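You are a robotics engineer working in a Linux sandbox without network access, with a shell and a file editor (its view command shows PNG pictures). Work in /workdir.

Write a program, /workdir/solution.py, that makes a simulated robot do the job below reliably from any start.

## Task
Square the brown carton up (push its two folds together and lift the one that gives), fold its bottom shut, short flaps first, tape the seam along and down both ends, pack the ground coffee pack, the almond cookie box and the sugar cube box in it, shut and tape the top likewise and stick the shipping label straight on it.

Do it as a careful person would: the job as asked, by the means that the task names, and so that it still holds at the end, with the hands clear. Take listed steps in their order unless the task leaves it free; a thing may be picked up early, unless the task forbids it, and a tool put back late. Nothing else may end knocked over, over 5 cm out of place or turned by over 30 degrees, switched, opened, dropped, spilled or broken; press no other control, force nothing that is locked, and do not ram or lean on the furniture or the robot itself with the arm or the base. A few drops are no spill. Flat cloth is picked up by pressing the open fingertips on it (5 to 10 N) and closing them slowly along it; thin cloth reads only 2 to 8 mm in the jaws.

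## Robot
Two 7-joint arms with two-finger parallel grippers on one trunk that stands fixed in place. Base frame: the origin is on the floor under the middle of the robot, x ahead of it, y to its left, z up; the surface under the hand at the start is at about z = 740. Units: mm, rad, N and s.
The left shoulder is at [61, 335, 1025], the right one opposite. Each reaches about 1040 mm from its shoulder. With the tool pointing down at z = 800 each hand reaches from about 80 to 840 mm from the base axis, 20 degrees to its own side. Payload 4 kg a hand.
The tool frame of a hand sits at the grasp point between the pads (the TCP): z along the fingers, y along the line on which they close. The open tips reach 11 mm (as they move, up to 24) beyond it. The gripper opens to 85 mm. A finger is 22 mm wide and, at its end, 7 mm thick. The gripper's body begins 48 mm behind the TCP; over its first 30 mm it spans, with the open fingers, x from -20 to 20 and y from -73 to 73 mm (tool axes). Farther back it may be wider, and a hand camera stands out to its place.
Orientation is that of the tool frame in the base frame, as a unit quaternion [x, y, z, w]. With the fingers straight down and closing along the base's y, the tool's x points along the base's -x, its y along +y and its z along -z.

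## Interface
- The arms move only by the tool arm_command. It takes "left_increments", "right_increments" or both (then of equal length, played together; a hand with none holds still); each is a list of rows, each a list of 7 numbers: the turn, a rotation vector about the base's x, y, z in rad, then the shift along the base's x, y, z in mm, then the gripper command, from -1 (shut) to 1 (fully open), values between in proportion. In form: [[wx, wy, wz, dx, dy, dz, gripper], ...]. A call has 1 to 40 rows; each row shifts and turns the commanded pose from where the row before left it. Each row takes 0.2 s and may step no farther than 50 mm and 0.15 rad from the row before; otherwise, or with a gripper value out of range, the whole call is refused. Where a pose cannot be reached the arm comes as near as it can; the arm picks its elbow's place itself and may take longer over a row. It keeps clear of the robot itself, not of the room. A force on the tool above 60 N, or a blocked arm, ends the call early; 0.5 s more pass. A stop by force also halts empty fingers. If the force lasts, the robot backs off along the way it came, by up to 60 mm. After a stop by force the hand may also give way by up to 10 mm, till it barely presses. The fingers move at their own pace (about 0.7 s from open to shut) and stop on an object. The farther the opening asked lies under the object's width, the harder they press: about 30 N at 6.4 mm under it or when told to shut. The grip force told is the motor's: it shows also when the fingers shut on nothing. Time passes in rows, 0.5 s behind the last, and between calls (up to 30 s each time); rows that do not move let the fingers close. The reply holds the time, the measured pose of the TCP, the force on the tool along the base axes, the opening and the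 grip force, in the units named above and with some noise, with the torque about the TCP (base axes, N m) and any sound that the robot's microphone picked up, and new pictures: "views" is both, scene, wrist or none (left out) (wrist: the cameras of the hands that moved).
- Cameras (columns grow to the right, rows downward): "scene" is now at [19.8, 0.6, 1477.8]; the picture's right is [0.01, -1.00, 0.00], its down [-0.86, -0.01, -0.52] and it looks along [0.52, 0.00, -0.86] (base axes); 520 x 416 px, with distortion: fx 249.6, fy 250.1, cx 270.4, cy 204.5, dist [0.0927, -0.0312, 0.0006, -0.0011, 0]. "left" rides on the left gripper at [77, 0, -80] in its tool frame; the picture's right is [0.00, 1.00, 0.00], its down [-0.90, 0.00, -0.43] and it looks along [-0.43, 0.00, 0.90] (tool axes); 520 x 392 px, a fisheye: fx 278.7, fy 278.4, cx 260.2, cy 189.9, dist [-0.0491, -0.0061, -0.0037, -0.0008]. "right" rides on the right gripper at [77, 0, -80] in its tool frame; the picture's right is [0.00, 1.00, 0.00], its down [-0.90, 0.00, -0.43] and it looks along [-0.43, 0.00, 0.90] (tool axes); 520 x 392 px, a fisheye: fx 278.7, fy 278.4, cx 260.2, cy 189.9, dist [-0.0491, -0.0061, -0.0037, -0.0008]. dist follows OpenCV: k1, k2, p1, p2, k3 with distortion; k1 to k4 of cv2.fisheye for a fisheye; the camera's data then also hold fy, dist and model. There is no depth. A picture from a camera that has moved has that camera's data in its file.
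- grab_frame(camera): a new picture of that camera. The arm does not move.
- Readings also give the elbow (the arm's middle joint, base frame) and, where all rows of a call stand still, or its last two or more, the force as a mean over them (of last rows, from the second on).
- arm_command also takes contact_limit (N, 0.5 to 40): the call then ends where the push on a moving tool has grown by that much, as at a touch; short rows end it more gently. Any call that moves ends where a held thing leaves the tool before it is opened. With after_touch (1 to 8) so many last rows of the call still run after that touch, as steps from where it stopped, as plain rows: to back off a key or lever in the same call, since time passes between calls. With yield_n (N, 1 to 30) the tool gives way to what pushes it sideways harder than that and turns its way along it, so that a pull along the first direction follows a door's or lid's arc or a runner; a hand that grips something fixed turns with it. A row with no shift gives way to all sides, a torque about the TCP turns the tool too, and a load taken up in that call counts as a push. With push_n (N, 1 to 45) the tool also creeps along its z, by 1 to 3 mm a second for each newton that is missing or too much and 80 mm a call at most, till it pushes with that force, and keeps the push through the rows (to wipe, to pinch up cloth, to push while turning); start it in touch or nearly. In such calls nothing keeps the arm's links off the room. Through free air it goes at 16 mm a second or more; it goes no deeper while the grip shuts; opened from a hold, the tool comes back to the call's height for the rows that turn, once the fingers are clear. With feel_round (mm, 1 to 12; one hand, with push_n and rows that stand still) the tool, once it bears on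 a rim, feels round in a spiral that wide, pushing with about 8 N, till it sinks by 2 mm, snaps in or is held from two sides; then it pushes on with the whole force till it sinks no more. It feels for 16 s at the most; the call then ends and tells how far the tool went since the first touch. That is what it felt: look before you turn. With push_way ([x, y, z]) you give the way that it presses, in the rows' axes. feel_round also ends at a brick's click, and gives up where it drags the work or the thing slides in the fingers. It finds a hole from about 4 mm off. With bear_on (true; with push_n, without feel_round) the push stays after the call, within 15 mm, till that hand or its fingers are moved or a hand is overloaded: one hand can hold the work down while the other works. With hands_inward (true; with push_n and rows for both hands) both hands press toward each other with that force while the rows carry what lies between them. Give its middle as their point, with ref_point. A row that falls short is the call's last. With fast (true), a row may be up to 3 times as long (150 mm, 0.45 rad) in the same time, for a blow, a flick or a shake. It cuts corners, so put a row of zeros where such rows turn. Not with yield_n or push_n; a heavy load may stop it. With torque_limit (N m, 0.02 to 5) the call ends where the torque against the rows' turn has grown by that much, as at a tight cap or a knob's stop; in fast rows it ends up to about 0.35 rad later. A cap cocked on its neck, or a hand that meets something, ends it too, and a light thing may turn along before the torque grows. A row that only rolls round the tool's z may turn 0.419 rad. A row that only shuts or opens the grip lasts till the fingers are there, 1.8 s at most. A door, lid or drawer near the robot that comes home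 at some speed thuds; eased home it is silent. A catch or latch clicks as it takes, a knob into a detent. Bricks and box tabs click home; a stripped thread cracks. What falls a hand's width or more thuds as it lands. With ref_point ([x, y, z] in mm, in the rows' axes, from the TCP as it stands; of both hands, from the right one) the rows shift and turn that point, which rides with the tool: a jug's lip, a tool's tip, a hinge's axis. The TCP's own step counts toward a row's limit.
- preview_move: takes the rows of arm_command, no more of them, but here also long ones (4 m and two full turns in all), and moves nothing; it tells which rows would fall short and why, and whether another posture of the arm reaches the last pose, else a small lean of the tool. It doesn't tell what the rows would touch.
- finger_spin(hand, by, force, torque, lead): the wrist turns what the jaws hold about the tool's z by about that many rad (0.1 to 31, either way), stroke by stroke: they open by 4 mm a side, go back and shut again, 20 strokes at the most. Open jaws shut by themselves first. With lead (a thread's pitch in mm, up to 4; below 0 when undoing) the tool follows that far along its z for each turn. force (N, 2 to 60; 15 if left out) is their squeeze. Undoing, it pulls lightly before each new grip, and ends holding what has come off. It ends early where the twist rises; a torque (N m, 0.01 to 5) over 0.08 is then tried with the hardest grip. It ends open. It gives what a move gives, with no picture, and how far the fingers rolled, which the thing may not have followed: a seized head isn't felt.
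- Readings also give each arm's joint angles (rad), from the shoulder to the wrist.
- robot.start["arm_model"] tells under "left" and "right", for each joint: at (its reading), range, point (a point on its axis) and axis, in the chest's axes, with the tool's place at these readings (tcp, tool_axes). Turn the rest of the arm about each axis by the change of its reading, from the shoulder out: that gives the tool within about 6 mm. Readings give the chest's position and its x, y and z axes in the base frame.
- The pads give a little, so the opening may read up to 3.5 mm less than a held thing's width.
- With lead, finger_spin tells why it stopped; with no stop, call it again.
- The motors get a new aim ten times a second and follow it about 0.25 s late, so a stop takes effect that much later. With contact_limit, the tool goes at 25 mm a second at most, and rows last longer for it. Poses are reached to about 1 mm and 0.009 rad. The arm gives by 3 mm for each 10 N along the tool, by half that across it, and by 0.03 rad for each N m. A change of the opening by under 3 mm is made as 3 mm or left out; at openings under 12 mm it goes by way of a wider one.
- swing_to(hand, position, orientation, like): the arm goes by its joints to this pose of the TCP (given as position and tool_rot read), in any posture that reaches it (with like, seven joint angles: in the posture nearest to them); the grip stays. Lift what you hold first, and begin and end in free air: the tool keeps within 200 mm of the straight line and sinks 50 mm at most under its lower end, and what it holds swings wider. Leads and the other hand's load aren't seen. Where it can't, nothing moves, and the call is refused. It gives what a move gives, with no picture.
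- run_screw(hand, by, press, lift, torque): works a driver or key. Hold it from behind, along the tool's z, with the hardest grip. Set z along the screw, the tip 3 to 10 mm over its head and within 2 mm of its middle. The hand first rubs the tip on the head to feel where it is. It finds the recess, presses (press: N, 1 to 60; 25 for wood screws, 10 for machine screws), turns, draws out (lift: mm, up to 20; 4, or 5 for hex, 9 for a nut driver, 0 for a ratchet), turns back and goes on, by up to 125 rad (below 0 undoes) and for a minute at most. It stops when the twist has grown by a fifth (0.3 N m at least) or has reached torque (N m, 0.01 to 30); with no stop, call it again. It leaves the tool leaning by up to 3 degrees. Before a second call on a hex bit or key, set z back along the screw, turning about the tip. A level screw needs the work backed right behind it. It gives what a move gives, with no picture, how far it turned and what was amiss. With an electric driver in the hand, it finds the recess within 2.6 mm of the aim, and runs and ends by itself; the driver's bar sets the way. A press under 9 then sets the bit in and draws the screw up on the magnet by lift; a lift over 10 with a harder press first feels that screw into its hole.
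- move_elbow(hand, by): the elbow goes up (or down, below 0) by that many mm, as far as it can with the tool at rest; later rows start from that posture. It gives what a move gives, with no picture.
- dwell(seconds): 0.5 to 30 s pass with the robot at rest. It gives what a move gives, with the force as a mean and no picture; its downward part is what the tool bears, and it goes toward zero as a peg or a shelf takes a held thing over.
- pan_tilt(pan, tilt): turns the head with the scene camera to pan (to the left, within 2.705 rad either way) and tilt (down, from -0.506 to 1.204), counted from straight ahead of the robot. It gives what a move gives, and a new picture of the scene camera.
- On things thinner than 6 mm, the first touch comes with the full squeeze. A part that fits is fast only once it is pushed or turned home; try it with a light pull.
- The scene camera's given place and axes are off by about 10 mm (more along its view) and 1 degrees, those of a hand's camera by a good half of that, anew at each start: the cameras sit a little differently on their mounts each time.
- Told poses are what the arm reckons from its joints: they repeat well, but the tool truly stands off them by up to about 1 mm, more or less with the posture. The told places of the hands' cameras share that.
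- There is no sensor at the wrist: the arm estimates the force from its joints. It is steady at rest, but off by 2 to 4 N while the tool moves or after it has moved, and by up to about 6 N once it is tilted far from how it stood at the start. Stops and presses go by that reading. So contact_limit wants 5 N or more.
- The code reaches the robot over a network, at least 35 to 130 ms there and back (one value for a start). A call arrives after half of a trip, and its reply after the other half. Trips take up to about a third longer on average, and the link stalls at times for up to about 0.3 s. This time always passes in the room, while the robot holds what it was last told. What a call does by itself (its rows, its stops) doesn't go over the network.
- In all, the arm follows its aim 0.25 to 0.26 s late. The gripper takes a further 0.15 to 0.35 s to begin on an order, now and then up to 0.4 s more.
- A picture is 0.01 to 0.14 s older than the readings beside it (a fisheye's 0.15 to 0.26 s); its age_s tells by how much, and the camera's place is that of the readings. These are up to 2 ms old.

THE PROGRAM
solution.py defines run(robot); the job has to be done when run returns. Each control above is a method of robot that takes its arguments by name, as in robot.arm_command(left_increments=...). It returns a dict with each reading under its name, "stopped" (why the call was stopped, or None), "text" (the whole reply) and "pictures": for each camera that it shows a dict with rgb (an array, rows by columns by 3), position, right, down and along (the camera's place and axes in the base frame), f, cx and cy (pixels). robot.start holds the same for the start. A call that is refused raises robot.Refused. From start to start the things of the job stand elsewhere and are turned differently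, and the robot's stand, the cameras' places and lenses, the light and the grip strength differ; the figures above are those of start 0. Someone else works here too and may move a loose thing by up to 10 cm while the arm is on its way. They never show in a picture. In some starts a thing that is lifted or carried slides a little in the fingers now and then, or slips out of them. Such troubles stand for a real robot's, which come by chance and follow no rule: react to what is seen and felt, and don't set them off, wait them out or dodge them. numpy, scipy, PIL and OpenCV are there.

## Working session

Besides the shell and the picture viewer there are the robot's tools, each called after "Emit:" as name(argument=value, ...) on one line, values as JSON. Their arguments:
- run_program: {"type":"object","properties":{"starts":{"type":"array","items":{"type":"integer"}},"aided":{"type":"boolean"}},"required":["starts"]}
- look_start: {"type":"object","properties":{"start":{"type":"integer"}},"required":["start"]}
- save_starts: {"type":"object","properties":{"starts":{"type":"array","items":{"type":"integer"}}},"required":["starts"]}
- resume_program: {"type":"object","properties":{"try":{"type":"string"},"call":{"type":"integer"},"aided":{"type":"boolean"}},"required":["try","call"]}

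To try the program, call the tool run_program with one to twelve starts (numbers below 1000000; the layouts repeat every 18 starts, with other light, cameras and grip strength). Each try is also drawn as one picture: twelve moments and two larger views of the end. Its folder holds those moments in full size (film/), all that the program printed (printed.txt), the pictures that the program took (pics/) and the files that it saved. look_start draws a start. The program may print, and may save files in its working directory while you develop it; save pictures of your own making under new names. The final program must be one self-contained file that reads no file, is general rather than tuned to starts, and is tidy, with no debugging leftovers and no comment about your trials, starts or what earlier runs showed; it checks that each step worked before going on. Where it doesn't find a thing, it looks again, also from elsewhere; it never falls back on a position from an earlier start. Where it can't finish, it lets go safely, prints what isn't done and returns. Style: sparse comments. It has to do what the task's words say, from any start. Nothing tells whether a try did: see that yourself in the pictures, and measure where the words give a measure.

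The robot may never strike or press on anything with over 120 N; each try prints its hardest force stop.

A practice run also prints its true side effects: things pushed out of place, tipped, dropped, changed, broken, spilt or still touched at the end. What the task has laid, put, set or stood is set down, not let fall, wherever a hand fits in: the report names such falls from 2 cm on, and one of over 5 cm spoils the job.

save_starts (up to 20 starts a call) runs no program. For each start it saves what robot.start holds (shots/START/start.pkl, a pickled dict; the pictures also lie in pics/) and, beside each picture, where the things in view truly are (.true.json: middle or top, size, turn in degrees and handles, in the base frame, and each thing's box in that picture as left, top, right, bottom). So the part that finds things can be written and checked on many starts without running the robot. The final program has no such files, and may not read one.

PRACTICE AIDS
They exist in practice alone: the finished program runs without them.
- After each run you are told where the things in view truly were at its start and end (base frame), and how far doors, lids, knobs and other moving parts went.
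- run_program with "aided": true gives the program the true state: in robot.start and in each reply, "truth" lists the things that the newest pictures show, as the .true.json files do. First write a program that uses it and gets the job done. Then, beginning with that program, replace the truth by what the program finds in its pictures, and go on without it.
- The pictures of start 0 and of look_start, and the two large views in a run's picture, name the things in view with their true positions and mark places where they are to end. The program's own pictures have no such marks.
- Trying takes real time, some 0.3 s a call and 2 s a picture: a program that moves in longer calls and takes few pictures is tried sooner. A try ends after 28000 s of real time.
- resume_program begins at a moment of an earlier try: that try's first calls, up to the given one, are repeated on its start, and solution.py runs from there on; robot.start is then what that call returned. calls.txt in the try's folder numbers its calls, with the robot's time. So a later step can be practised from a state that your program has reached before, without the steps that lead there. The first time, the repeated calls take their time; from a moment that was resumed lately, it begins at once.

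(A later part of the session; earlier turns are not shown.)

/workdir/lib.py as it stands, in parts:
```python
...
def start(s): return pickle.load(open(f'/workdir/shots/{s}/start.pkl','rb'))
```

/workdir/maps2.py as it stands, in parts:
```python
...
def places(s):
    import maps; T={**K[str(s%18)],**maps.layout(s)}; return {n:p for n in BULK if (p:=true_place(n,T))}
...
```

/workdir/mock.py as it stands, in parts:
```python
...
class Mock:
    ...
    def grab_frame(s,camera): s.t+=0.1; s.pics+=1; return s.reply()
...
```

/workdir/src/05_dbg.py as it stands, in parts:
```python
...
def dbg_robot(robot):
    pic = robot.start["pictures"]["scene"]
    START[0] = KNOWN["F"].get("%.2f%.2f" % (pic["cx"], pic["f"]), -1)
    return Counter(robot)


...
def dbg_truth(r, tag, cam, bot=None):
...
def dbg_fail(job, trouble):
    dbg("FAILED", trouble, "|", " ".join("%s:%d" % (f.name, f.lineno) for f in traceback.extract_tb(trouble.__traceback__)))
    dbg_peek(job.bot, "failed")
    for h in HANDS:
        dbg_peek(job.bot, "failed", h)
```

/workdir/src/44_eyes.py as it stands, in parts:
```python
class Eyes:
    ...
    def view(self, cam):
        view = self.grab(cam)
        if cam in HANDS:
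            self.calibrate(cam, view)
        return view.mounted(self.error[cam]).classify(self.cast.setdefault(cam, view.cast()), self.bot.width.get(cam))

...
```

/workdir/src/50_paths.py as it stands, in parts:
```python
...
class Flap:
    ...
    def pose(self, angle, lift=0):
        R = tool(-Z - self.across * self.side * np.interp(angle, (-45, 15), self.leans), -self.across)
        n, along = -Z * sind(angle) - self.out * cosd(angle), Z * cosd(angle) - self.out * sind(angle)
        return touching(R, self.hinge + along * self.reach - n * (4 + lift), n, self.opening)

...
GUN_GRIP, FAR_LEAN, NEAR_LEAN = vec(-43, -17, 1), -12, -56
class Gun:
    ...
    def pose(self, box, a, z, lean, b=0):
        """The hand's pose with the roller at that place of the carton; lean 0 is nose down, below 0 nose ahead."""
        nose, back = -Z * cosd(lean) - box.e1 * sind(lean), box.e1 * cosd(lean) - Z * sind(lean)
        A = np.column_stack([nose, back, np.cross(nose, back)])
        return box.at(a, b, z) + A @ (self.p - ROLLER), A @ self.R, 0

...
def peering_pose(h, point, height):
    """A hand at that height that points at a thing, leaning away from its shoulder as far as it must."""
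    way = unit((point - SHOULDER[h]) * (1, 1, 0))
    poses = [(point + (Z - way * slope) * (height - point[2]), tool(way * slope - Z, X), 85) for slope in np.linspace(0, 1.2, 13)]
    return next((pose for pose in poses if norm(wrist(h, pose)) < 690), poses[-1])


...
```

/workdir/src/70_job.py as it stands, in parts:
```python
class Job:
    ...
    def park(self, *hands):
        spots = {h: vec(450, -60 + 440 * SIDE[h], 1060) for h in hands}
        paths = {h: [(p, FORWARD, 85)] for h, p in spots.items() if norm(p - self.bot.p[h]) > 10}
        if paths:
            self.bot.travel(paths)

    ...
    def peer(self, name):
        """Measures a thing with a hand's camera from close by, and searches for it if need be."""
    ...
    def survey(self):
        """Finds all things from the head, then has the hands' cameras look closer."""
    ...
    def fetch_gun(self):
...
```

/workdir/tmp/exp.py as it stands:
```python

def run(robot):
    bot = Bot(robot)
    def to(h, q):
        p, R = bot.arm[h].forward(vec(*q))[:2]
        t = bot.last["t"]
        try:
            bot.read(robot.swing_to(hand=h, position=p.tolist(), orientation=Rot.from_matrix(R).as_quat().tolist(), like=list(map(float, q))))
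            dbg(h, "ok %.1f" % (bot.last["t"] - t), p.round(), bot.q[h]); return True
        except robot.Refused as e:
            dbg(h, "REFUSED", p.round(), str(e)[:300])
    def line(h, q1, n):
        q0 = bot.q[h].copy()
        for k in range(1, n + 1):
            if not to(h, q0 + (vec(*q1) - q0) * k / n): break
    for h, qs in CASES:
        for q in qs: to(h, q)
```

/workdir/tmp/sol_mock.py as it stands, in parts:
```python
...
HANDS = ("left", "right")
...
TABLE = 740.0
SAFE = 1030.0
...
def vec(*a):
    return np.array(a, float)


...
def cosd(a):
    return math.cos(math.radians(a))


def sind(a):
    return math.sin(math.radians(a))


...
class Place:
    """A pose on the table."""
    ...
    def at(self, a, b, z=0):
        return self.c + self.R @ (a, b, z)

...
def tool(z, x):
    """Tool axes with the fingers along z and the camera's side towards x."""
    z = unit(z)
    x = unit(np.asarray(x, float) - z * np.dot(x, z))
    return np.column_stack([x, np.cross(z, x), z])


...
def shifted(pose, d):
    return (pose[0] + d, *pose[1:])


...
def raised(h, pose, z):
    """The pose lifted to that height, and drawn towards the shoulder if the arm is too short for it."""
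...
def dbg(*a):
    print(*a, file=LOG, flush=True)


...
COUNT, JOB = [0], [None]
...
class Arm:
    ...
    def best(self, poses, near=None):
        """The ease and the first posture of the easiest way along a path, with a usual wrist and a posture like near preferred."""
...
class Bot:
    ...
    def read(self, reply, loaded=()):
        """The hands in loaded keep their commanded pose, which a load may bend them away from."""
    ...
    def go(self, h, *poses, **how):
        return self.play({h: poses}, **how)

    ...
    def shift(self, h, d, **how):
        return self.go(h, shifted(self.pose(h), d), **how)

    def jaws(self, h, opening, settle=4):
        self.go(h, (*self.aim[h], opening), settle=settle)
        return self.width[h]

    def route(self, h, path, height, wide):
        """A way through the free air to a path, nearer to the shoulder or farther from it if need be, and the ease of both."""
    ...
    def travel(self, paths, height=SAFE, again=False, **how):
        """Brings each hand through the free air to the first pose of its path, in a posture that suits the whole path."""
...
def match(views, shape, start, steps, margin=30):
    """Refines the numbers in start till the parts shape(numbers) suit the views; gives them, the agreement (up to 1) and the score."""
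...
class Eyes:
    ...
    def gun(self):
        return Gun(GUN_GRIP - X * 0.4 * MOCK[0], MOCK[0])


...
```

```bash
cd /workdir; cat src/42_looks.py src/40_cam.py
```

```text
def halo(kind, size, z, middle=0, width=20):
    return kind, -0.5, block(middle - size[0] / 2 - width, middle + size[0] / 2 + width, -size[1] / 2 - width, size[1] / 2 + width, z, z)


def on_leaflet(weight, up, across, height, width):
    return "ink", weight, vec(*[(13 + 0.45 * t, b, 0.89 * t) for t in (up - height / 2, up + height / 2) for b in (across - width / 2, across + width / 2)])


def goods_looks(kind, a, b, c):
    body = block(-a / 2, a / 2, -b / 2, b / 2, 0, c)
    return [halo(kind, (a, b), c / 2), (kind, 0.5, body), (kind, 2, body[1::2]), (kind, 0.6, block(7 - a / 2, a / 2 - 7, 7 - b / 2, b / 2 - 7, c, c))]


COLOUR = dict(zip(GOODS, ("red", "yellow", "blue")))
LOOKS = {
    "flat carton": [halo("brown", (341, 241), 5, 70.5), ("brown", 1, block(-99, 240, -120.5, 120.5, 2, 10)),
                    *(("ink", 6, block(37, 42, 52 * s, 120 * s, 11, 11)) for s in (1, -1))],
    "tape gun": [("red", 1, block(-152, -26, -27.5, -6.5, 14, 44)), ("orange", 1, drum(36, 10, 54, 5, 53, 24)), ("red", 1, drum(36, 10, 37, 54, 54, 24))],
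    "label": [halo("black", (110, 120), 15, 30), ("black", 1, block(-25, 85, -60, 60, 0, 18)), ("black", 1, block(-15, 39, -45, 45, 0, 72)),
              ("any", 0, block(-15, 39, -45, 45, 75, 75)), ("white", 1, block(-50, 50, -29, 29, 75, 75))],
    "leaflet": [*(on_leaflet(-0.5, up, 0, 85, 410) for up in (47, 132, 217)), *(on_leaflet(1, 217, b, 55, 48) for b in (150, 50, -50, -150)),
                *(on_leaflet(1, 132, b, 50, 66) for b in (150, 50, -50)), *(on_leaflet(1, 47, b, 55, 85) for b in (100, -100))],
    **{name: goods_looks(COLOUR[name], *size) for name, size in GOODS.items()},
}
YAWS = {"flat carton": range(-150, 21, 10), "tape gun": range(0, 360, 10), "label": range(-72, 73, 8), "leaflet": range(-72, 73, 8),
        **{name: range(0, 180, 10) for name in GOODS}}


def tube_looks(lean=8):
    """The squared carton lying on a short wall; it leans to the left."""
    walls = block(-121, 121, -73, 73, 0, 208 * cosd(lean))
    return [halo("brown", (242, 146 + 208 * sind(lean)), 200), ("brown", 1, walls + np.outer(walls[:, 2] - 103, Y * sind(lean)))]


def open_looks(rim, far, near, splay, skew):
    """The open carton; its short flaps stand out by the angles far and near, its long ones by splay, give or take skew."""
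    parts = [("brown", 1, block(-104, 104, -74, 74, rim - 60, rim - 2))]
    for out, angle in zip((X, -X, Y, -Y), (far, near, splay + skew, splay - skew)):
        half, away, z = (68, 102, rim - 4) if out[0] else (99, 72, rim)
        axes = np.array([np.cross(Z, out), out * cosd(angle) - Z * sind(angle), Z * cosd(angle) + out * sind(angle)])
        parts.append(("brown", 1, block(-half, half, -2, 2, 0, 70) @ axes + out * away + Z * z))
    return parts


def open_shape(rim, short, splay):
    """What a fit of the open carton needs if its flaps stand out by about those angles."""
    return lambda *angles: open_looks(rim, *angles), (short, 3 - short / 10), (short, 3 - short / 10), (splay, 3 + abs(splay) / 3), (0, 3)


def shut_looks(top, taped):
    """The shut carton; its seam is a dark line or lies under tape."""
    seam = ("orange", 0.5, block(-104, 104, -24, 24, top, top)) if taped else ("ink", 8, block(-98, 98, -0.8, 0.8, top, top))
    return [halo("brown", (208, 148), top, 0, 12), ("any", 0, block(-108, 108, -78, 78, 0, top - 60)), ("brown", 1, block(-104, 104, -74, 74, top - 90, top)), seam]


def label_looks(z):
    return [halo("white", (100, 58), z, 0, 10), ("white", 1, block(-50, 50, -29, 29, z, z)), ("white", 0.2, block(-45, 45, -25, 25, z, z))]


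def placed(parts, place, shear=0):
    return [(kind, weight, place.put(points + np.outer(points[:, 1], X * sind(shear)))) for kind, weight, points in parts]


def match(views, shape, start, steps, margin=30):
    """Refines the numbers in start till the parts shape(numbers) suit the views; gives them, the agreement (up to 1) and the score."""
    start, steps = np.asarray(start, float), np.asarray(steps, float)
    around = (np.vstack([points for _, _, points in shape(start)])[:, None] + margin * block(-1, 1, -1, 1, 0, 0)).reshape(-1, 3)

    def score(x, least=-1):
        parts = [part for part in shape(x) if part[1] >= least]
        return np.sum([sight.score(parts) for sight in sights], 0)
    x = start
    for coarse in (3, 1):
        sights = [Sight(view, around, coarse) for view in views]
        stiff = 3e-4 * score(start)[1]
        x = climb(lambda x: score(x)[0] - stiff * (((x - start) / steps)**2).sum(), x, steps * coarse / 3)
    total, seen, whole = np.transpose([score(x), score(x, 0)])
    agreement, of_body = total / np.maximum(seen, 0.4 * whole / len(views) + 1)
    return x, min(agreement, 2 * of_body), total[0] / (whole[0] + 1)


def candidates(view, parts, centre, reach, yaws):
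    """The few places around centre at which the parts, as seen from above, suit a view best."""
    grid = centre * (1, 1, 0) + Z * TABLE + np.moveaxis(np.mgrid[-reach - 250:reach + 251:5, -reach - 250:reach + 251:5, :1], 0, -1)[:, :, 0]
    plans = [view.sample(grid + Z * (points[:, 2].mean() + points[:, 2].max()) / 2, view.maps[kind]) * weight for kind, weight, points in parts]
    half, found = int(max(np.hypot(*points[:, :2].T).max() for _, _, points in parts) / 5) + 1, []
    for yaw in yaws:
        stencil = np.zeros((2 * half + 1,) * 2, np.uint8)
        for k, (_, _, points) in enumerate(parts):
            paint(stencil, (points @ rot(Z, yaw).T)[:, 1::-1] / 5 + half, k + 1)
        score = sum(cv2.filter2D(plan, -1, np.float32(stencil == k + 1), borderType=cv2.BORDER_CONSTANT) for k, plan in enumerate(plans))[50:-50, 50:-50]
        i, j = np.unravel_index(score.argmax(), score.shape)
        found.append((-score[i, j], Place(*grid[50 + i, 50 + j, :2], yaw)))
    out = []
    for _, place in sorted(found, key=lambda f: f[0]):
        if all(norm(place.c - p.c) > 40 or abs(wrap(place.yaw - p.yaw)) > 35 for p in out):
            out.append(place)
    return out[:3]


def locate(views, parts, guesses):
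    """The fits (agreement, place) of the parts near the guesses, the best first."""
    fits = [match(views, lambda x: placed(parts, Place(*x)), (*g.c[:2], g.yaw), (8, 8, 4)) for g in guesses]
    return [(agreement, Place(*x)) for x, agreement, _ in sorted(fits, key=lambda f: -f[2])]


def gun_in_hand(view):
    """How the gun sits in the hand, from the circles on its roll, and how sharp they are."""
    log = np.log(cv2.GaussianBlur(view.rgb.astype(np.float32), (0, 0), 0.8) + 6)
    circle = vec(*[(cosd(t), sind(t), 0) for t in range(0, 360, 5)])
    radii, heights = vec(14.1, 36.2, 38.7, 54.3)[:, None, None], vec(3.9, 0, 0, 0)[:, None, None]
    rings = (("red", 28, 1), ("red", 35, 1), ("orange", 41, 1), ("orange", 46, 1), ("orange", 52, 1), ("orange", 57, -0.5))

    def world(x, points):
        return view.tcp + (x[:3] + points @ Gun(droop=x[3]).R) @ view.tool.T

    def colours(x):
        return sum(view.sample(world(x, circle * r), view.maps[kind]).mean() * w for kind, r, w in rings)

    def sharpness(x, width):
        points = world(x, np.array([circle * (radii + w) + Z * heights for w in (-width, width)]))
        inside, outside = view.sample(points.reshape(2, -1, 3), log).reshape(2, 4, -1, 3)
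        seen = view.sample(points.reshape(2, -1, 3), view.maps["any"]).min(0).reshape(4, -1) > 0.99
        step = np.vstack([(outside - inside)[:3].sum(-1) * [[-1], [-1], [1]], np.abs(outside - inside)[3].sum(-1)])
        return float(((np.tanh(step / 0.7) * seen).sum(1) / np.maximum(seen.sum(1), 25)).mean())
    fits = []
    for droop in (2, 13, 24, 35):
        x = max(itertools.product(range(48, 105, 5), [-27], range(-40, 61, 5)), key=lambda x: colours(vec(*x, droop)))
        x = climb(lambda x: colours(vec(*x, droop)), x, (3, 2, 3), (1,))
        fits.append(climb(lambda x: sharpness(x, 1.2), (*x, droop), (2, 1.5, 2, 3)))
    x = max(fits, key=lambda x: sharpness(x, 1.2))
    x = climb(lambda x: sharpness(x, 0.5), x, (0.5, 0.5, 0.5, 1.5))
    return Gun(vec(36.3, 10, 25.5) - Gun(droop=x[3]).R @ x[:3], x[3]), sharpness(x, 0.8)


LENS, LENS_AXES = vec(77, 0, -80), tool((-0.43, 0, 0.9027), Y)


def climb(score, x, steps, sizes=(1, 0.3)):
    """Where the score is greatest near x."""
    x = np.asarray(x, float)
    for size in sizes:
        simplex = x + size * np.vstack([0 * x, np.diag(steps)])
        x = minimize(lambda v: -score(v), x, method="Nelder-Mead", options={"initial_simplex": simplex, "xatol": 0.1, "fatol": np.inf}).x
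    return x


def paint(canvas, uv, value=1):
    cv2.fillConvexPoly(canvas, cv2.convexHull(np.round(np.clip(uv, -3e4, 3e4) * 16).astype(np.int32)), value, cv2.LINE_8, 4)


class View:
    """A picture with the camera that took it."""

    def __init__(self, pic):
        self.rgb = np.asarray(pic["rgb"])
        self.eye = vec(*pic["position"])
        self.axes = Rot.from_matrix(np.column_stack([pic["right"], pic["down"], pic["along"]])).as_matrix()
        self.f, self.c = vec(pic["f"], pic.get("fy", pic["f"])), vec(pic["cx"], pic["cy"])
        self.k, self.fisheye = np.append(pic.get("dist", []), np.zeros(5)), pic.get("model") == "fisheye"
        self.tool = self.axes @ LENS_AXES.T
        self.tcp = self.eye - self.tool @ LENS
        self.maps = {}

    def mounted(self, error):
        """The view with its camera shifted (mm) and turned about the fingertips (degrees), both in its own axes."""
        view, pivot = copy.copy(self), (vec(0, 0, 8) - LENS) @ LENS_AXES
        view.axes = self.axes @ cv2.Rodrigues(np.radians(error[3:]))[0]
        view.eye = self.eye + self.axes @ (error[:3] + pivot) - view.axes @ pivot
        return view

    def project(self, points):
        x, y, z = np.moveaxis((points - self.eye) @ self.axes, -1, 0)
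        k = self.k
        if self.fisheye:
            r = np.maximum(np.hypot(x, y), 1e-9)
            t = np.minimum(np.arctan2(r, z), 1.5)
            s = t * (1 + t**2 * (k[0] + t**2 * (k[1] + t**2 * (k[2] + t**2 * k[3])))) / r
            return np.stack([x * s, y * s], -1) * self.f + self.c
        x, y = x / np.maximum(z, 1e-3), y / np.maximum(z, 1e-3)
        r = np.minimum(x * x + y * y, 2.6)
        s = 1 + r * (k[0] + r * (k[1] + r * k[4]))
        return np.stack([x * s + 2 * k[2] * x * y + k[3] * (r + 2 * x * x), y * s + k[2] * (r + 2 * y * y) + 2 * k[3] * x * y], -1) * self.f + self.c

    def sample(self, points, image):
        uv = np.atleast_2d(self.project(points).astype(np.float32).T).T
        return cv2.remap(image, uv[..., 0], uv[..., 1], cv2.INTER_LINEAR).reshape(points.shape[:-1] + image.shape[2:])

    def hues(self):
        """Red over green, green over blue and the brightness, as logarithms."""
        r, g, b = np.log(cv2.GaussianBlur(self.rgb.astype(np.float32), (0, 0), 0.7) + 6).transpose(2, 0, 1)
        return r - g, g - b, np.maximum(np.maximum(r, g), b)

    def cast(self):
        """The hue in which this camera shows the steel table."""
        u, w, light = (self.sample(Place(0, 0, 0).put(filled(380, 850, -450, 100, 0, 6)), m) for m in self.hues())
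        grey = (np.abs(u - 0.05) < 0.11) & (np.abs(w - 0.07) < 0.13) & (light > 4.6) & (light < 5.48)
        return (float(np.median(u[grey])), float(np.median(w[grey]))) if grey.sum() > 50 else (0.06, 0.09)

    def classify(self, cast, opening=None):
        """Maps that tell from -1 to 1 whether a pixel is of a kind; they are 0 where the hand's own fingers are."""
        u, w, light = self.hues()
        unclipped = np.clip((5.55 - light) / 0.06, 0, 1)
        u, w = u - cast[0] * unclipped, w - cast[1] * unclipped
        least, chroma = np.minimum.reduce, np.hypot(u, w)
        ink = cv2.morphologyEx(light, cv2.MORPH_BLACKHAT, np.ones((21, 21), np.uint8))
        maps = {"red": (u - 1.2 * np.abs(w) - 0.12) / 0.1, "yellow": least([w - 1.7 * u - 0.1, w - np.interp(light, (4.7, 5.3), (0.62, 0.27))]) / 0.1, "blue": (-u - w - 0.22) / 0.12,
                "orange": least([(u + w - 0.66) / 0.1, (w - 0.7 * u) / 0.08, (3 * u - w) / 0.08]),
                "brown": least([(u - 0.095) / 0.04, (w - 0.11) / 0.06, (w - 0.6 * u) / 0.05, (2.6 * u - w) / 0.05]),
                "black": least([(4.6 - light) / 0.25, (0.3 - chroma) / 0.1]), "white": least([(light - 5.1) / 0.2, (0.18 - chroma) / 0.06]),
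                "ink": (ink - 0.3) / 0.2, "any": 1 + 0 * u}
        for kind in ("red", "yellow", "blue"):
            maps[kind] = np.maximum(maps[kind], np.clip((light - 5.25) / 0.2, 0, 0.7) - 1)
        seen = np.ones(u.shape, np.float32)
        if self.fisheye:
            seen[np.hypot(*(np.indices(u.shape).T - self.c[::-1]).T) > 262] = 0
            for part in finger_parts(opening):
                paint(seen, self.project(self.tcp + part @ self.tool.T), 0)
        self.maps = {kind: np.clip(m, -1, 1) * seen for kind, m in maps.items()}
        return self


def finger_parts(opening):
    w, z = opening / 2, tip(opening)
    pad = np.vstack([block(-13, 11, w - 0.7, w + 8, z - 42, z - 1), block(-10, 8, w, w + 14, z - 42, z - 5)])
    link = np.vstack([block(-15, 15, w + 2, w + 36, z - 52, z - 41), block(-17, 17, 0, min(72, w + 60), -75, -68)])
    return [part * (1, s, 1) for part in (pad, link) for s in (1, -1)]


def mount_error(views):
    """How a hand's camera sits off its told place, from the outline of the open fingertips."""
    view, bright = views[0], np.max([v.rgb.max(2) for v in views], 0).astype(np.float32)
    edges = (((10, 44.5, 8.8), (10, 49, 8.8), Z), ((10, 50.3, 7), (10, 50.3, 2), Y), ((6, 42.1, 9), (-8, 42.4, 9), -Y), ((-12, 43.5, 5), (-12, 43.4, -16), -Y))
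    rim = np.vstack([np.linspace(a, b, 10) * (1, s, 1) for a, b, _ in edges for s in (1, -1)]) @ view.tool.T + view.tcp
    out = np.repeat([n * (1, s, 1) for _, _, n in edges for s in (1, -1)], 10, 0) @ view.tool.T

    def error(x):
        return vec(*x[:3], 0, 0, x[3])

    def contrast(x, width):
        outside, inside = view.mounted(error(x)).sample(np.array([rim + out * width, rim - out * width]), bright)
        return float(np.tanh((outside - inside) / 120).mean())
    x = max(itertools.product(*[range(-18, 19, 3)] * 3, [0]), key=lambda x: contrast(x, 2.5))
    for width in (2, 1, 0.5):
        x = climb(lambda x: contrast(x, width), x, (1.5, 1.5, 1.5, 0.7))
    return error(x)


class Sight:
    """A view's maps around some points, redrawn as a plain pinhole picture, in which convex parts can be tried."""

    def __init__(self, view, points, coarse=1):
        self.eye, self.axes = view.eye, tool(points.mean(0) - view.eye, view.axes[:, 0])
        self.f, self.corner = view.f[0] / coarse, 0
        uv = np.clip(self.project(points), -1.6 * self.f, 1.6 * self.f)
        self.corner, self.size = uv.min(0), np.ptp(uv, axis=0).astype(int) + 2
        pixels = (np.indices(self.size).T + self.corner) / self.f
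        rays = self.eye + np.dstack([pixels, np.ones(self.size[::-1])]) @ self.axes.T
        uv = view.project(rays).astype(np.float32)
        self.maps = {kind: cv2.remap(cv2.blur(m, (coarse | 1,) * 2), uv, None, cv2.INTER_LINEAR) for kind, m in view.maps.items()}

    def project(self, points):
        q = (points - self.eye) @ self.axes
        return q[:, :2] / np.maximum(q[:, 2:], 1) * self.f - self.corner

    def score(self, parts):
        """How well the parts (kind, weight, points), the later before the earlier, agree with the picture; their area in view; their whole area."""
        shapes = [self.project(points) for _, _, points in parts]
        uv = np.vstack(shapes)
        (a, b), (c, d) = np.clip(uv.min(0), 0, self.size - 1).astype(int), np.clip(uv.max(0) + 2, 1, self.size).astype(int)
        canvas = np.zeros((d - b, c - a), np.uint8)
        for k, uv in enumerate(shapes):
            paint(canvas, uv - (a, b), k + 1)
        sums = np.zeros(3)
        for k, (kind, weight, _) in enumerate(parts):
            own = canvas == k + 1
            sums += weight * self.maps[kind][b:d, a:c][own].sum(), abs(weight) * self.maps["any"][b:d, a:c][own].sum(), abs(weight) * own.sum()
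        return sums
```

```bash
cd /workdir; cat pic.py | head -40; python3 - <<'E'
import json
for l in open('runs/042_start9/seen.jsonl'):
    d=json.loads(l)
    if d['call']>=97: print(d['call'],d['tag'],d['cam'],d['truth'].get('red tape gun'))
E
ls runs/042_start9/pics | tail -24
```

```text
"""pic.py RUN TAGREGEX[:crop] ... -> tmp/m.png from pictures by their tags"""
import sys,json,glob,re,cv2,numpy as np
ims=[]
for a in sys.argv[1:]:
    if re.match(r'\d\d\d_start',a):
        run=a; pics=sorted((p for p in glob.glob(f'/workdir/runs/{run}/pics/*.png') if not p.split('/')[-1].startswith('000')),key=lambda p:int(p.split('/')[-1].split('_')[0]))
        seen=[json.loads(l) for l in open(f'/workdir/runs/{run}/seen.jsonl')]
        pairs=[];i=0
        for d in seen:
            while i<len(pics) and not pics[i].endswith('_'+d['cam']+'.png'): i+=1
            if i<len(pics): pairs.append((d,pics[i])); i+=1
        continue
    tag,*rest=a.split(':'); n=-1; crop=None
    for r in rest:
        if ',' in r: crop=[int(x) for x in r.split(',')]
        else: n=int(r)
    d,p=[(d,p) for d,p in pairs if re.search(tag,d['tag']+' '+d['cam'])][n]
    im=cv2.imread(p)
    if crop: im=im[crop[1]:crop[3],crop[0]:crop[2]]
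    s=330/im.shape[0]; im=cv2.resize(im,None,fx=s,fy=s,interpolation=cv2.INTER_CUBIC if s>1 else cv2.INTER_AREA)[:330].copy()
    cv2.putText(im,'%s #%d'%(run[9:],d['call']),(2,14),0,0.5,(255,255,255),1); ims.append(im)
rows=[np.hstack(ims[i:i+3]) for i in range(0,len(ims),3)]
W=max(r.shape[1] for r in rows)
cv2.imwrite('/workdir/tmp/m.png',np.vstack([np.pad(r,((0,0),(0,W-r.shape[1]),(0,0))) for r in rows]))
98 find tape gun<refind<fetch_gun right {'name': 'red tape gun', 'centre': [624.0, -421.0, 769.0], 'size': [307.0, 125.0, 58.0], 'yaw': 2.0, 'tilt': 0, 'foot_top_z': [740.0, 798.0], 'handles': [[531.0, -442.0, 769.0]]}
103 gun<fetch_gun<tape right {'name': 'red tape gun', 'centre': [628.0, -420.0, 1013.0], 'size': [307.0, 125.0, 58.0], 'yaw': 2.0, 'tilt': 36, 'foot_top_z': [898.0, 1127.0], 'handles': [[554.0, -440.0, 1068.0]]}
105 peek failed scene None
106 peek failed left None
107 peek failed right None
116 find tape gun<refind<return_gun right {'name': 'red tape gun', 'centre': [582.0, -262.0, 767.0], 'size': [307.0, 125.0, 58.0], 'yaw': 10.0, 'tilt': 176, 'foot_top_z': [727.0, 808.0], 'handles': [[487.0, -262.0, 761.0]]}
119 find tape gun<peer<refind right {'name': 'red tape gun', 'centre': [582.0, -262.0, 767.0], 'size': [307.0, 125.0, 58.0], 'yaw': 10.0, 'tilt': 176, 'foot_top_z': [727.0, 808.0], 'handles': [[487.0, -262.0, 761.0]]}
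122 search tape gun<guesses<peer scene {'name': 'red tape gun', 'centre': [582.0, -262.0, 767.0], 'size': [307.0, 125.0, 58.0], 'yaw': 10.0, 'tilt': 176, 'foot_top_z': [727.0, 808.0], 'handles': [[487.0, -262.0, 761.0]]}
124 search tape gun<guesses<peer scene {'name': 'red tape gun', 'centre': [582.0, -262.0, 767.0], 'size': [307.0, 125.0, 58.0], 'yaw': 10.0, 'tilt': 176, 'foot_top_z': [727.0, 808.0], 'handles': [[487.0, -262.0, 761.0]]}
126 search tape gun<guesses<peer scene {'name': 'red tape gun', 'centre': [582.0, -262.0, 767.0], 'size': [307.0, 125.0, 58.0], 'yaw': 10.0, 'tilt': 176, 'foot_top_z': [727.0, 808.0], 'handles': [[487.0, -262.0, 761.0]]}
128 search tape gun<guesses<peer scene {'name': 'red tape gun', 'centre': [582.0, -262.0, 767.0], 'size': [307.0, 125.0, 58.0], 'yaw': 10.0, 'tilt': 176, 'foot_top_z': [727.0, 808.0], 'handles': [[487.0, -262.0, 761.0]]}
130 find tape gun<peer<refind left {'name': 'red tape gun', 'centre': [582.0, -262.0, 767.0], 'size': [307.0, 125.0, 58.0], 'yaw': 10.0, 'tilt': 176, 'foot_top_z': [727.0, 808.0], 'handles': [[487.0, -262.0, 761.0]]}
132 find tape gun<peer<refind left None
134 find tape gun<peer<refind left None
136 find tape gun<peer<refind left None
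138 find tape gun<peer<refind left {'name': 'red tape gun', 'centre': [582.0, -262.0, 767.0], 'size': [307.0, 125.0, 58.0], 'yaw': 10.0, 'tilt': 176, 'foot_top_z': [727.0, 808.0], 'handles': [[487.0, -262.0, 761.0]]}
140 find tape gun<peer<refind left None
142 find tape gun<peer<refind left None
144 find tape gun<peer<refind left None
147 find tape gun<peer<refind right {'name': 'red tape gun', 'centre': [582.0, -262.0, 767.0], 'size': [307.0, 125.0, 58.0], 'yaw': 10.0, 'tilt': 176, 'foot_top_z': [727.0, 808.0], 'handles': [[487.0, -262.0, 761.0]]}
149 find tape gun<peer<refind right {'name': 'red tape gun', 'centre': [582.0, -262.0, 767.0], 'size': [307.0, 125.0, 58.0], 'yaw': 10.0, 'tilt': 176, 'foot_top_z': [727.0, 808.0], 'handles': [[487.0, -262.0, 761.0]]}
151 find tape gun<peer<refind right {'name': 'red tape gun', 'centre': [582.0, -262.0, 767.0], 'size': [307.0, 125.0, 58.0], 'yaw': 10.0, 'tilt': 176, 'foot_top_z': [727.0, 808.0], 'handles': [[487.0, -262.0, 761.0]]}
153 find tape gun<peer<refind right {'name': 'red tape gun', 'centre': [582.0, -262.0, 767.0], 'size': [307.0, 125.0, 58.0], 'yaw': 10.0, 'tilt': 176, 'foot_top_z': [727.0, 808.0], 'handles': [[487.0, -262.0, 761.0]]}
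155 find tape gun<peer<refind right {'name': 'red tape gun', 'centre': [582.0, -262.0, 767.0], 'size': [307.0, 125.0, 58.0], 'yaw': 10.0, 'tilt': 176, 'foot_top_z': [727.0, 808.0], 'handles': [[487.0, -262.0, 761.0]]}
157 find tape gun<peer<refind right {'name': 'red tape gun', 'centre': [582.0, -262.0, 767.0], 'size': [307.0, 125.0, 58.0], 'yaw': 10.0, 'tilt': 176, 'foot_top_z': [727.0, 808.0], 'handles': [[487.0, -262.0, 761.0]]}
156_left.json
156_left.png
158_left.json
158_left.png
160_left.json
160_left.png
163_left.json
163_left.png
165_left.json
165_left.png
167_left.json
167_left.png
170_right.json
170_right.png
172_right.json
172_right.png
175_right.json
175_right.png
177_right.json
177_right.png
179_right.json
179_right.png
181_right.json
181_right.png
```

```bash
cd /workdir; python3 pic.py 042_start9 "fetch_gun right:0" "gun<fetch_gun<tape right:-1" "return_gun right:0" "search.*scene:0" "find tape gun<peer.*left:0" "find tape gun<peer.*right:0"
```

```text
(no output)
```

View /workdir/tmp/m.png

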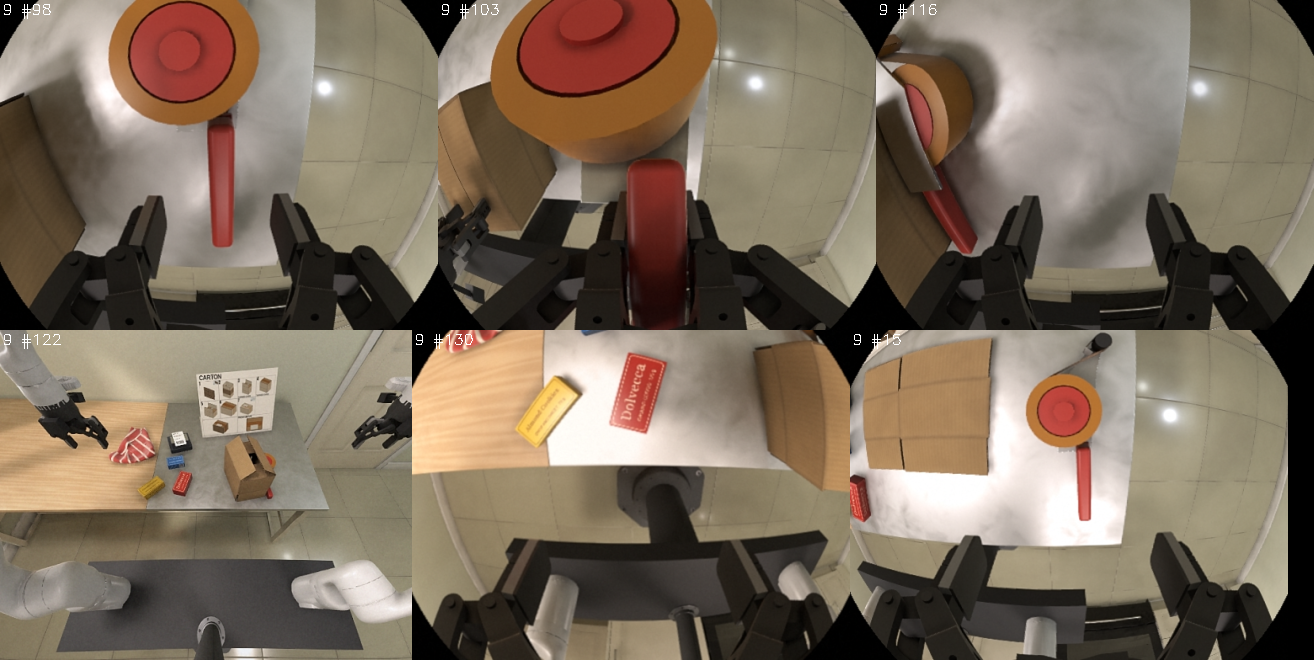

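```bash
cd /workdir; cat > tmp/moves.py <<'E'
import re,glob,math
n=0
for r in sorted(glob.glob('runs/0[34]*_*')):
    try: L=open(r+'/log.txt').read().split('\n')
    except: continue
    last={};st=None;ev=[];call='';mx=0
    for l in L:
        m=re.match(r'== (\d+)',l)
        if m: st=m[1]; mx=int(st)
        m=re.match(r'#\d+ (\w+)',l)
        if m: call=m[1]
        m=re.match(r'   found (.*?) (-?\d+) (-?\d+) (-?[\d.]+) q ([\d.]+)',l)
        if m and float(m[5])>0.4 and m[1] not in('leaflet',):
            p=(int(m[2]),int(m[3]))
            if m[1] in last and math.dist(p,last[m[1]])>20 and call not in('slide','put_down','drag','aim_label','stick_label','label'): ev.append('%s@%s/%s %.0f'%(m[1].split()[-2 if ' ' in m[1] else 0],st,call,math.dist(p,last[m[1]])))
            last[m[1]]=p
        m=re.match(r'   carton q ([\d.]+) moved (\S+) (\S+) (\S+)',l)
        if m and math.hypot(float(m[2]),float(m[3]))>22: ev.append('CARTON@%s/%s %s %s'%(st,call,m[2],m[3]))
    if mx>=10: n+=1
    if ev: print(r[5:],mx,ev)
print(n)
E
python3 tmp/moves.py | cut -c1-200 | tail -40
```

```text
034_start64 4 ['tape@4/fetch_gun 72', 'tape@4/fetch_gun 72', 'tape@4/fetch_gun 75', 'tape@4/fetch_gun 68', 'tape@4/fetch_gun 69']
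041_start6 11 ['CARTON@6/see_open -1.7 -26.4', 'label@10/take_label 348']
042_start6 11 ['label@10/take_label 335']
042_start9 4 ['tape@4/peer 547', 'tape@4/peer 359']
043_start199 11 ['label@10/take_label 282']
043_start200 9 ['coffee@7/pick 85']
043_start201 9 ['CARTON@6/see_open -1.2 23.9', 'coffee@7/pick 62']
043_start203 1 ['flat@1/take_folds 141', 'flat@1/take_folds 141', 'flat@1/take_folds 141']
043_start206 9 ['CARTON@6/see_open -0.1 -26.9']
043_start207 11 ['label@10/take_label 412']
044_start216 11 ['CARTON@6/see_open -0.3 27.5']
044_start224 11 ['CARTON@6/see_open -1.9 23.7']
044_start231 11 ['tape@4/fetch_gun 21', 'CARTON@6/see_open -4.7 24.8']
22
```

```bash
cd /workdir; cat exp.py mk.py ed.py; ls exps 2>/dev/null | tail -5; ls *.py | tr '\n' ' '; sed -n 1,60p data.py; cat src/45_truth.py | head -30
```

```text
"""exp.py FILE : solution.py = dev build + FILE (which defines run)"""
import sys,subprocess
subprocess.run(['python3','/workdir/mk.py','out=/workdir/tmp/base.py']+sys.argv[2:])
open('/workdir/solution.py','w').write(open('/workdir/tmp/base.py').read()+'\n\nwhole = run\n'+open(sys.argv[1]).read())
"""mk.py [truth|final] [until=K] [resume=RUN:STAGE] [nopeek] -> solution.py"""
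import sys,re,glob,py_compile,pickle,base64
a=sys.argv[1:]; opt=dict(x.split('=') for x in a if '=' in x)
files=sorted(glob.glob('/workdir/src/[0-9]*.py'))
if 'truth' in a: files=[f for f in files if '44_eyes' not in f]
if 'final' in a: files=[f for f in files if '05_dbg' not in f and '45_truth' not in f]
parts=[open(f).read() for f in files]
if 'truth' not in a: parts=[p.split('\n\nclass Eyes:\n    """Stand-in')[0] for p in parts]
s=''.join(parts)
if 'final' in a: s=''.join(l for l in s.splitlines(True) if not re.search(r'\bdbg\w*\(',l))
r=None
if 'resume' in opt:
    run,k=opt['resume'].split(':'); r=open(f'/workdir/runs/{run}/stage{k}.txt').read(); print('resume at call',pickle.loads(base64.b64decode(r))['calls'])
s=s.replace('RESUME, UNTIL, PEEK = None, 99, True','RESUME, UNTIL, PEEK = %r, %s, %s'%(r,opt.get('until',99),'nopeek' not in a))
s=s.replace('INSPECT = False','INSPECT = %s'%('inspect' in a)).replace('KNOWN, START = None','KNOWN, START = '+open('/workdir/tmp/known.json').read())
out=opt.get('out','/workdir/solution.py'); open(out,'w').write(s); py_compile.compile(out,doraise=True); print(s.count('\n'),'lines')
def sub(f,*pairs):
    p='/workdir/src/'+f; s=open(p).read()
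    for a,b in zip(pairs[::2],pairs[1::2]):
        assert a in s,(f,a)
        s=s.replace(a,b)
    open(p,'w').write(s)
cutexp.py data.py dv.py ed.py exp.py insp.py kmap.py known.py lib.py maps.py maps2.py mk.py mock.py mont.py pic.py solution.py tools_view.py tp.py walls.py exec(open('/workdir/lib.py').read())
import re
def loadpic(path):
    path=path.replace('.png','')
    d=json.load(open(path+'.json')); d['rgb']=cv2.imread(path+'.png')[...,::-1].copy(); return d
def index(runs=('032','024','026')):
    out=[]
    for r in sorted(sum((glob.glob('/workdir/runs/%s_start*'%x) for x in runs),[])):
        pics=sorted(glob.glob(r+'/pics/*.png'),key=lambda p:int(os.path.basename(p).split('_')[0]))[3:]
        lines=[json.loads(l) for l in open(r+'/seen.jsonl')]
        if len(pics)!=len(lines):
            keep=[]; it=iter(pics)
            for d in lines:
                if d['tag'].startswith('search'): next(it)
                keep.append(next(it))
            pics=keep
        for p,d in zip(pics,lines):
            assert d['cam'] in p,(p,d['cam'])
            d.update(pic=p,run=os.path.basename(r),s=int(r.split('start')[1])); out.append(d)
    return out
def sheet(ims,cols=3,out='/workdir/tmp/m.png'):
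    h=max(i.shape[0] for i in ims); w=max(i.shape[1] for i in ims)
    ims=[np.pad(i,((0,h-i.shape[0]),(0,w-i.shape[1]),(0,0))) for i in ims]; ims+=[ims[0]*0]*(-len(ims)%cols)
    cv2.imwrite(out,np.vstack([np.hstack(ims[i:i+cols]) for i in range(0,len(ims),cols)]))
def tagged(d,scale=1):
    im=cv2.imread(d['pic']); im=cv2.resize(im,None,fx=scale,fy=scale,interpolation=cv2.INTER_AREA); cv2.putText(im,'%d %s %s'%(d['s'],d['tag'][:22],d['cam'][0]),(3,14),0,0.5,(0,255,0),1); return im


def true_place(name, T):
    if name == "flat carton":
        t = T.get("brown carton")
        return t and Place(*t["centre"][:2], t["yaw"])
    t = T.get({"tape gun": "red tape gun", "label": "shipping label", "leaflet": "carton leaflet"}.get(name, name))
    if not t:
        return None
    if name == "leaflet":
        return Place(*t["centre"][:2], t["yaw"] + 90).moved(-96, 0)
    return Place(*t["centre"][:2], t["yaw"] + 90 * (name == "label"))


def true_box(T, lying=False):
    f = T.get("brown carton")
    if not f:
        return None
    yaw = wrap(f["yaw"] + 90 * lying, 180)
    walls = [t for n, t in T.items() if n.endswith("wall")]
    if lying and walls:
        yaw = wrap(math.degrees(math.atan2(*walls[0]["axis"][1::-1])), 180)
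    return Place(*f["centre"][:2], yaw).moved(0, -72)


class Eyes:
    """Stand-in that takes the pictures but reads the truth."""

    def __init__(self, bot):
        self.bot = bot
```

```bash
cd /workdir; mkdir -p exps; cat > exps/drop.py <<'E'

def end_pose(place, side, cam, lift=0, opening=55):
    return place.at(-138, -17 * side, 29 + lift), tool(-Z + place.e1 * 0.5, place.e1 * cam), opening


def truth_gun(job, tag):
    T = dbg_truth(job.bot.robot.grab_frame(camera="scene"), tag, "scene")
    t = T.get("red tape gun")
    dbg("GUN", tag, t and (t["centre"], t["yaw"], t["tilt"], t["handles"]))
    return t


def run(robot):
    robot = dbg_robot(robot)
    job = Job(robot)
    JOB[0] = job
    bot = job.bot
    rng = np.random.default_rng(int(robot.start["pictures"]["scene"]["cx"] * 1000))
    try:
        job.park(*HANDS)
        job.places = job.eyes.survey()
        job.peer("tape gun")
        home = job.places["tape gun"]
        for trial in range(2):
            job.fetch_gun()
            box = Place(485, -205, 15)
            course = job.gun.course(box, 176, FAR_LEAN)
            way = bot.route("right", course, SAFE, 0)[1] + course[:3]
            rows = bot.rows({"right": way}, 49, 0.149)["right"]
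            k = int(rng.uniform(0.1, 1) * len(rows))
            dbg("DROP at", k, len(rows))
            bot.go("right", *rows[:k], strict=False)
            bot.jaws("right", 40)
            job.gun = None
            bot.go("right", raised("right", bot.pose("right"), 1100), strict=False)
            job.park("right")
            t = truth_gun(job, "fallen")
            if not t or t["centre"][2] < 700 or 30 < t["tilt"] < 150:
                return
            side = 1 if t["tilt"] < 90 else -1
            hd = vec(*t["centre"]) - vec(*t["handles"][0])
            place = Place(*t["centre"][:2], math.degrees(math.atan2(hd[1], hd[0])) - side * 10.5)
            bot.travel({"right": [peering_pose("right", place.c + Z * 40, SAFE + 20)]}, settle=1, strict=False)
            job.eyes.view("right")
            opts = []
            for cam in (1, -1):
                up = end_pose(place, side, cam, 330, 0)
                over = home.at(152, -17, 340), tool(-Z + home.e1 * 0.5, home.e1 * cam * side), 0
                down = end_pose(home, 1, cam * side, 0, 0)
                e1 = bot.arm["right"].best([end_pose(place, side, cam, 120), end_pose(place, side, cam), up])[0]
                e2 = bot.arm["right"].best([over, down])[0]
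                dbg("cam", cam, e1, e2)
                opts.append((min(e1, e2), cam))
            cam = max(opts)[1]
            grip = lambda z, w=55: end_pose(place, side, cam, z, w)
            bot.travel({"right": [grip(120), grip(0), grip(330)]}, 960, settle=1)
            bot.go("right", grip(50))
            dbg("touch", bot.go("right", grip(0), step=8, touch=15))
            dbg("width", bot.jaws("right", 0, 6))
            bot.go("right", *[shifted(grip(290 * sind(a), 0), place.e1 * 200 * (1 - cosd(a))) for a in range(15, 91, 15)], shifted(grip(330, 0), place.e1 * 200), step=25, settle=2)
            truth_gun(job, "hanging")
            R = tool(-Z + home.e1 * 0.5, home.e1 * cam * side)
            over = home.at(152, -17, 340), R, 0
            bot.travel({"right": [over, end_pose(home, 1, cam * side, 0, 0)]}, 1080, step=25, turn=0.1, settle=3, carrying=True)
            truth_gun(job, "over")
            dbg("touch", bot.go("right", shifted(over, -Z * 110), step=5, touch=5))
            truth_gun(job, "touched")
            h = bot.p["right"][2] - TABLE
            bot.go("right", *[(home.at(152 - h * cosd(a), -17, max(h * sind(a), 30)), R, 0) for a in range(85, 4, -10)], end_pose(home, 1, cam * side, 0, 0), step=15, settle=2)
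            bot.jaws("right", 55)
            bot.shift("right", Z * 130)
            truth_gun(job, "laid")
            dbg("HOME", home.c, home.yaw)
    except (Trouble, robot.Refused) as trouble:
        dbg_fail(job, trouble)
E
python3 exp.py exps/drop.py
```

```text
2050 lines
```

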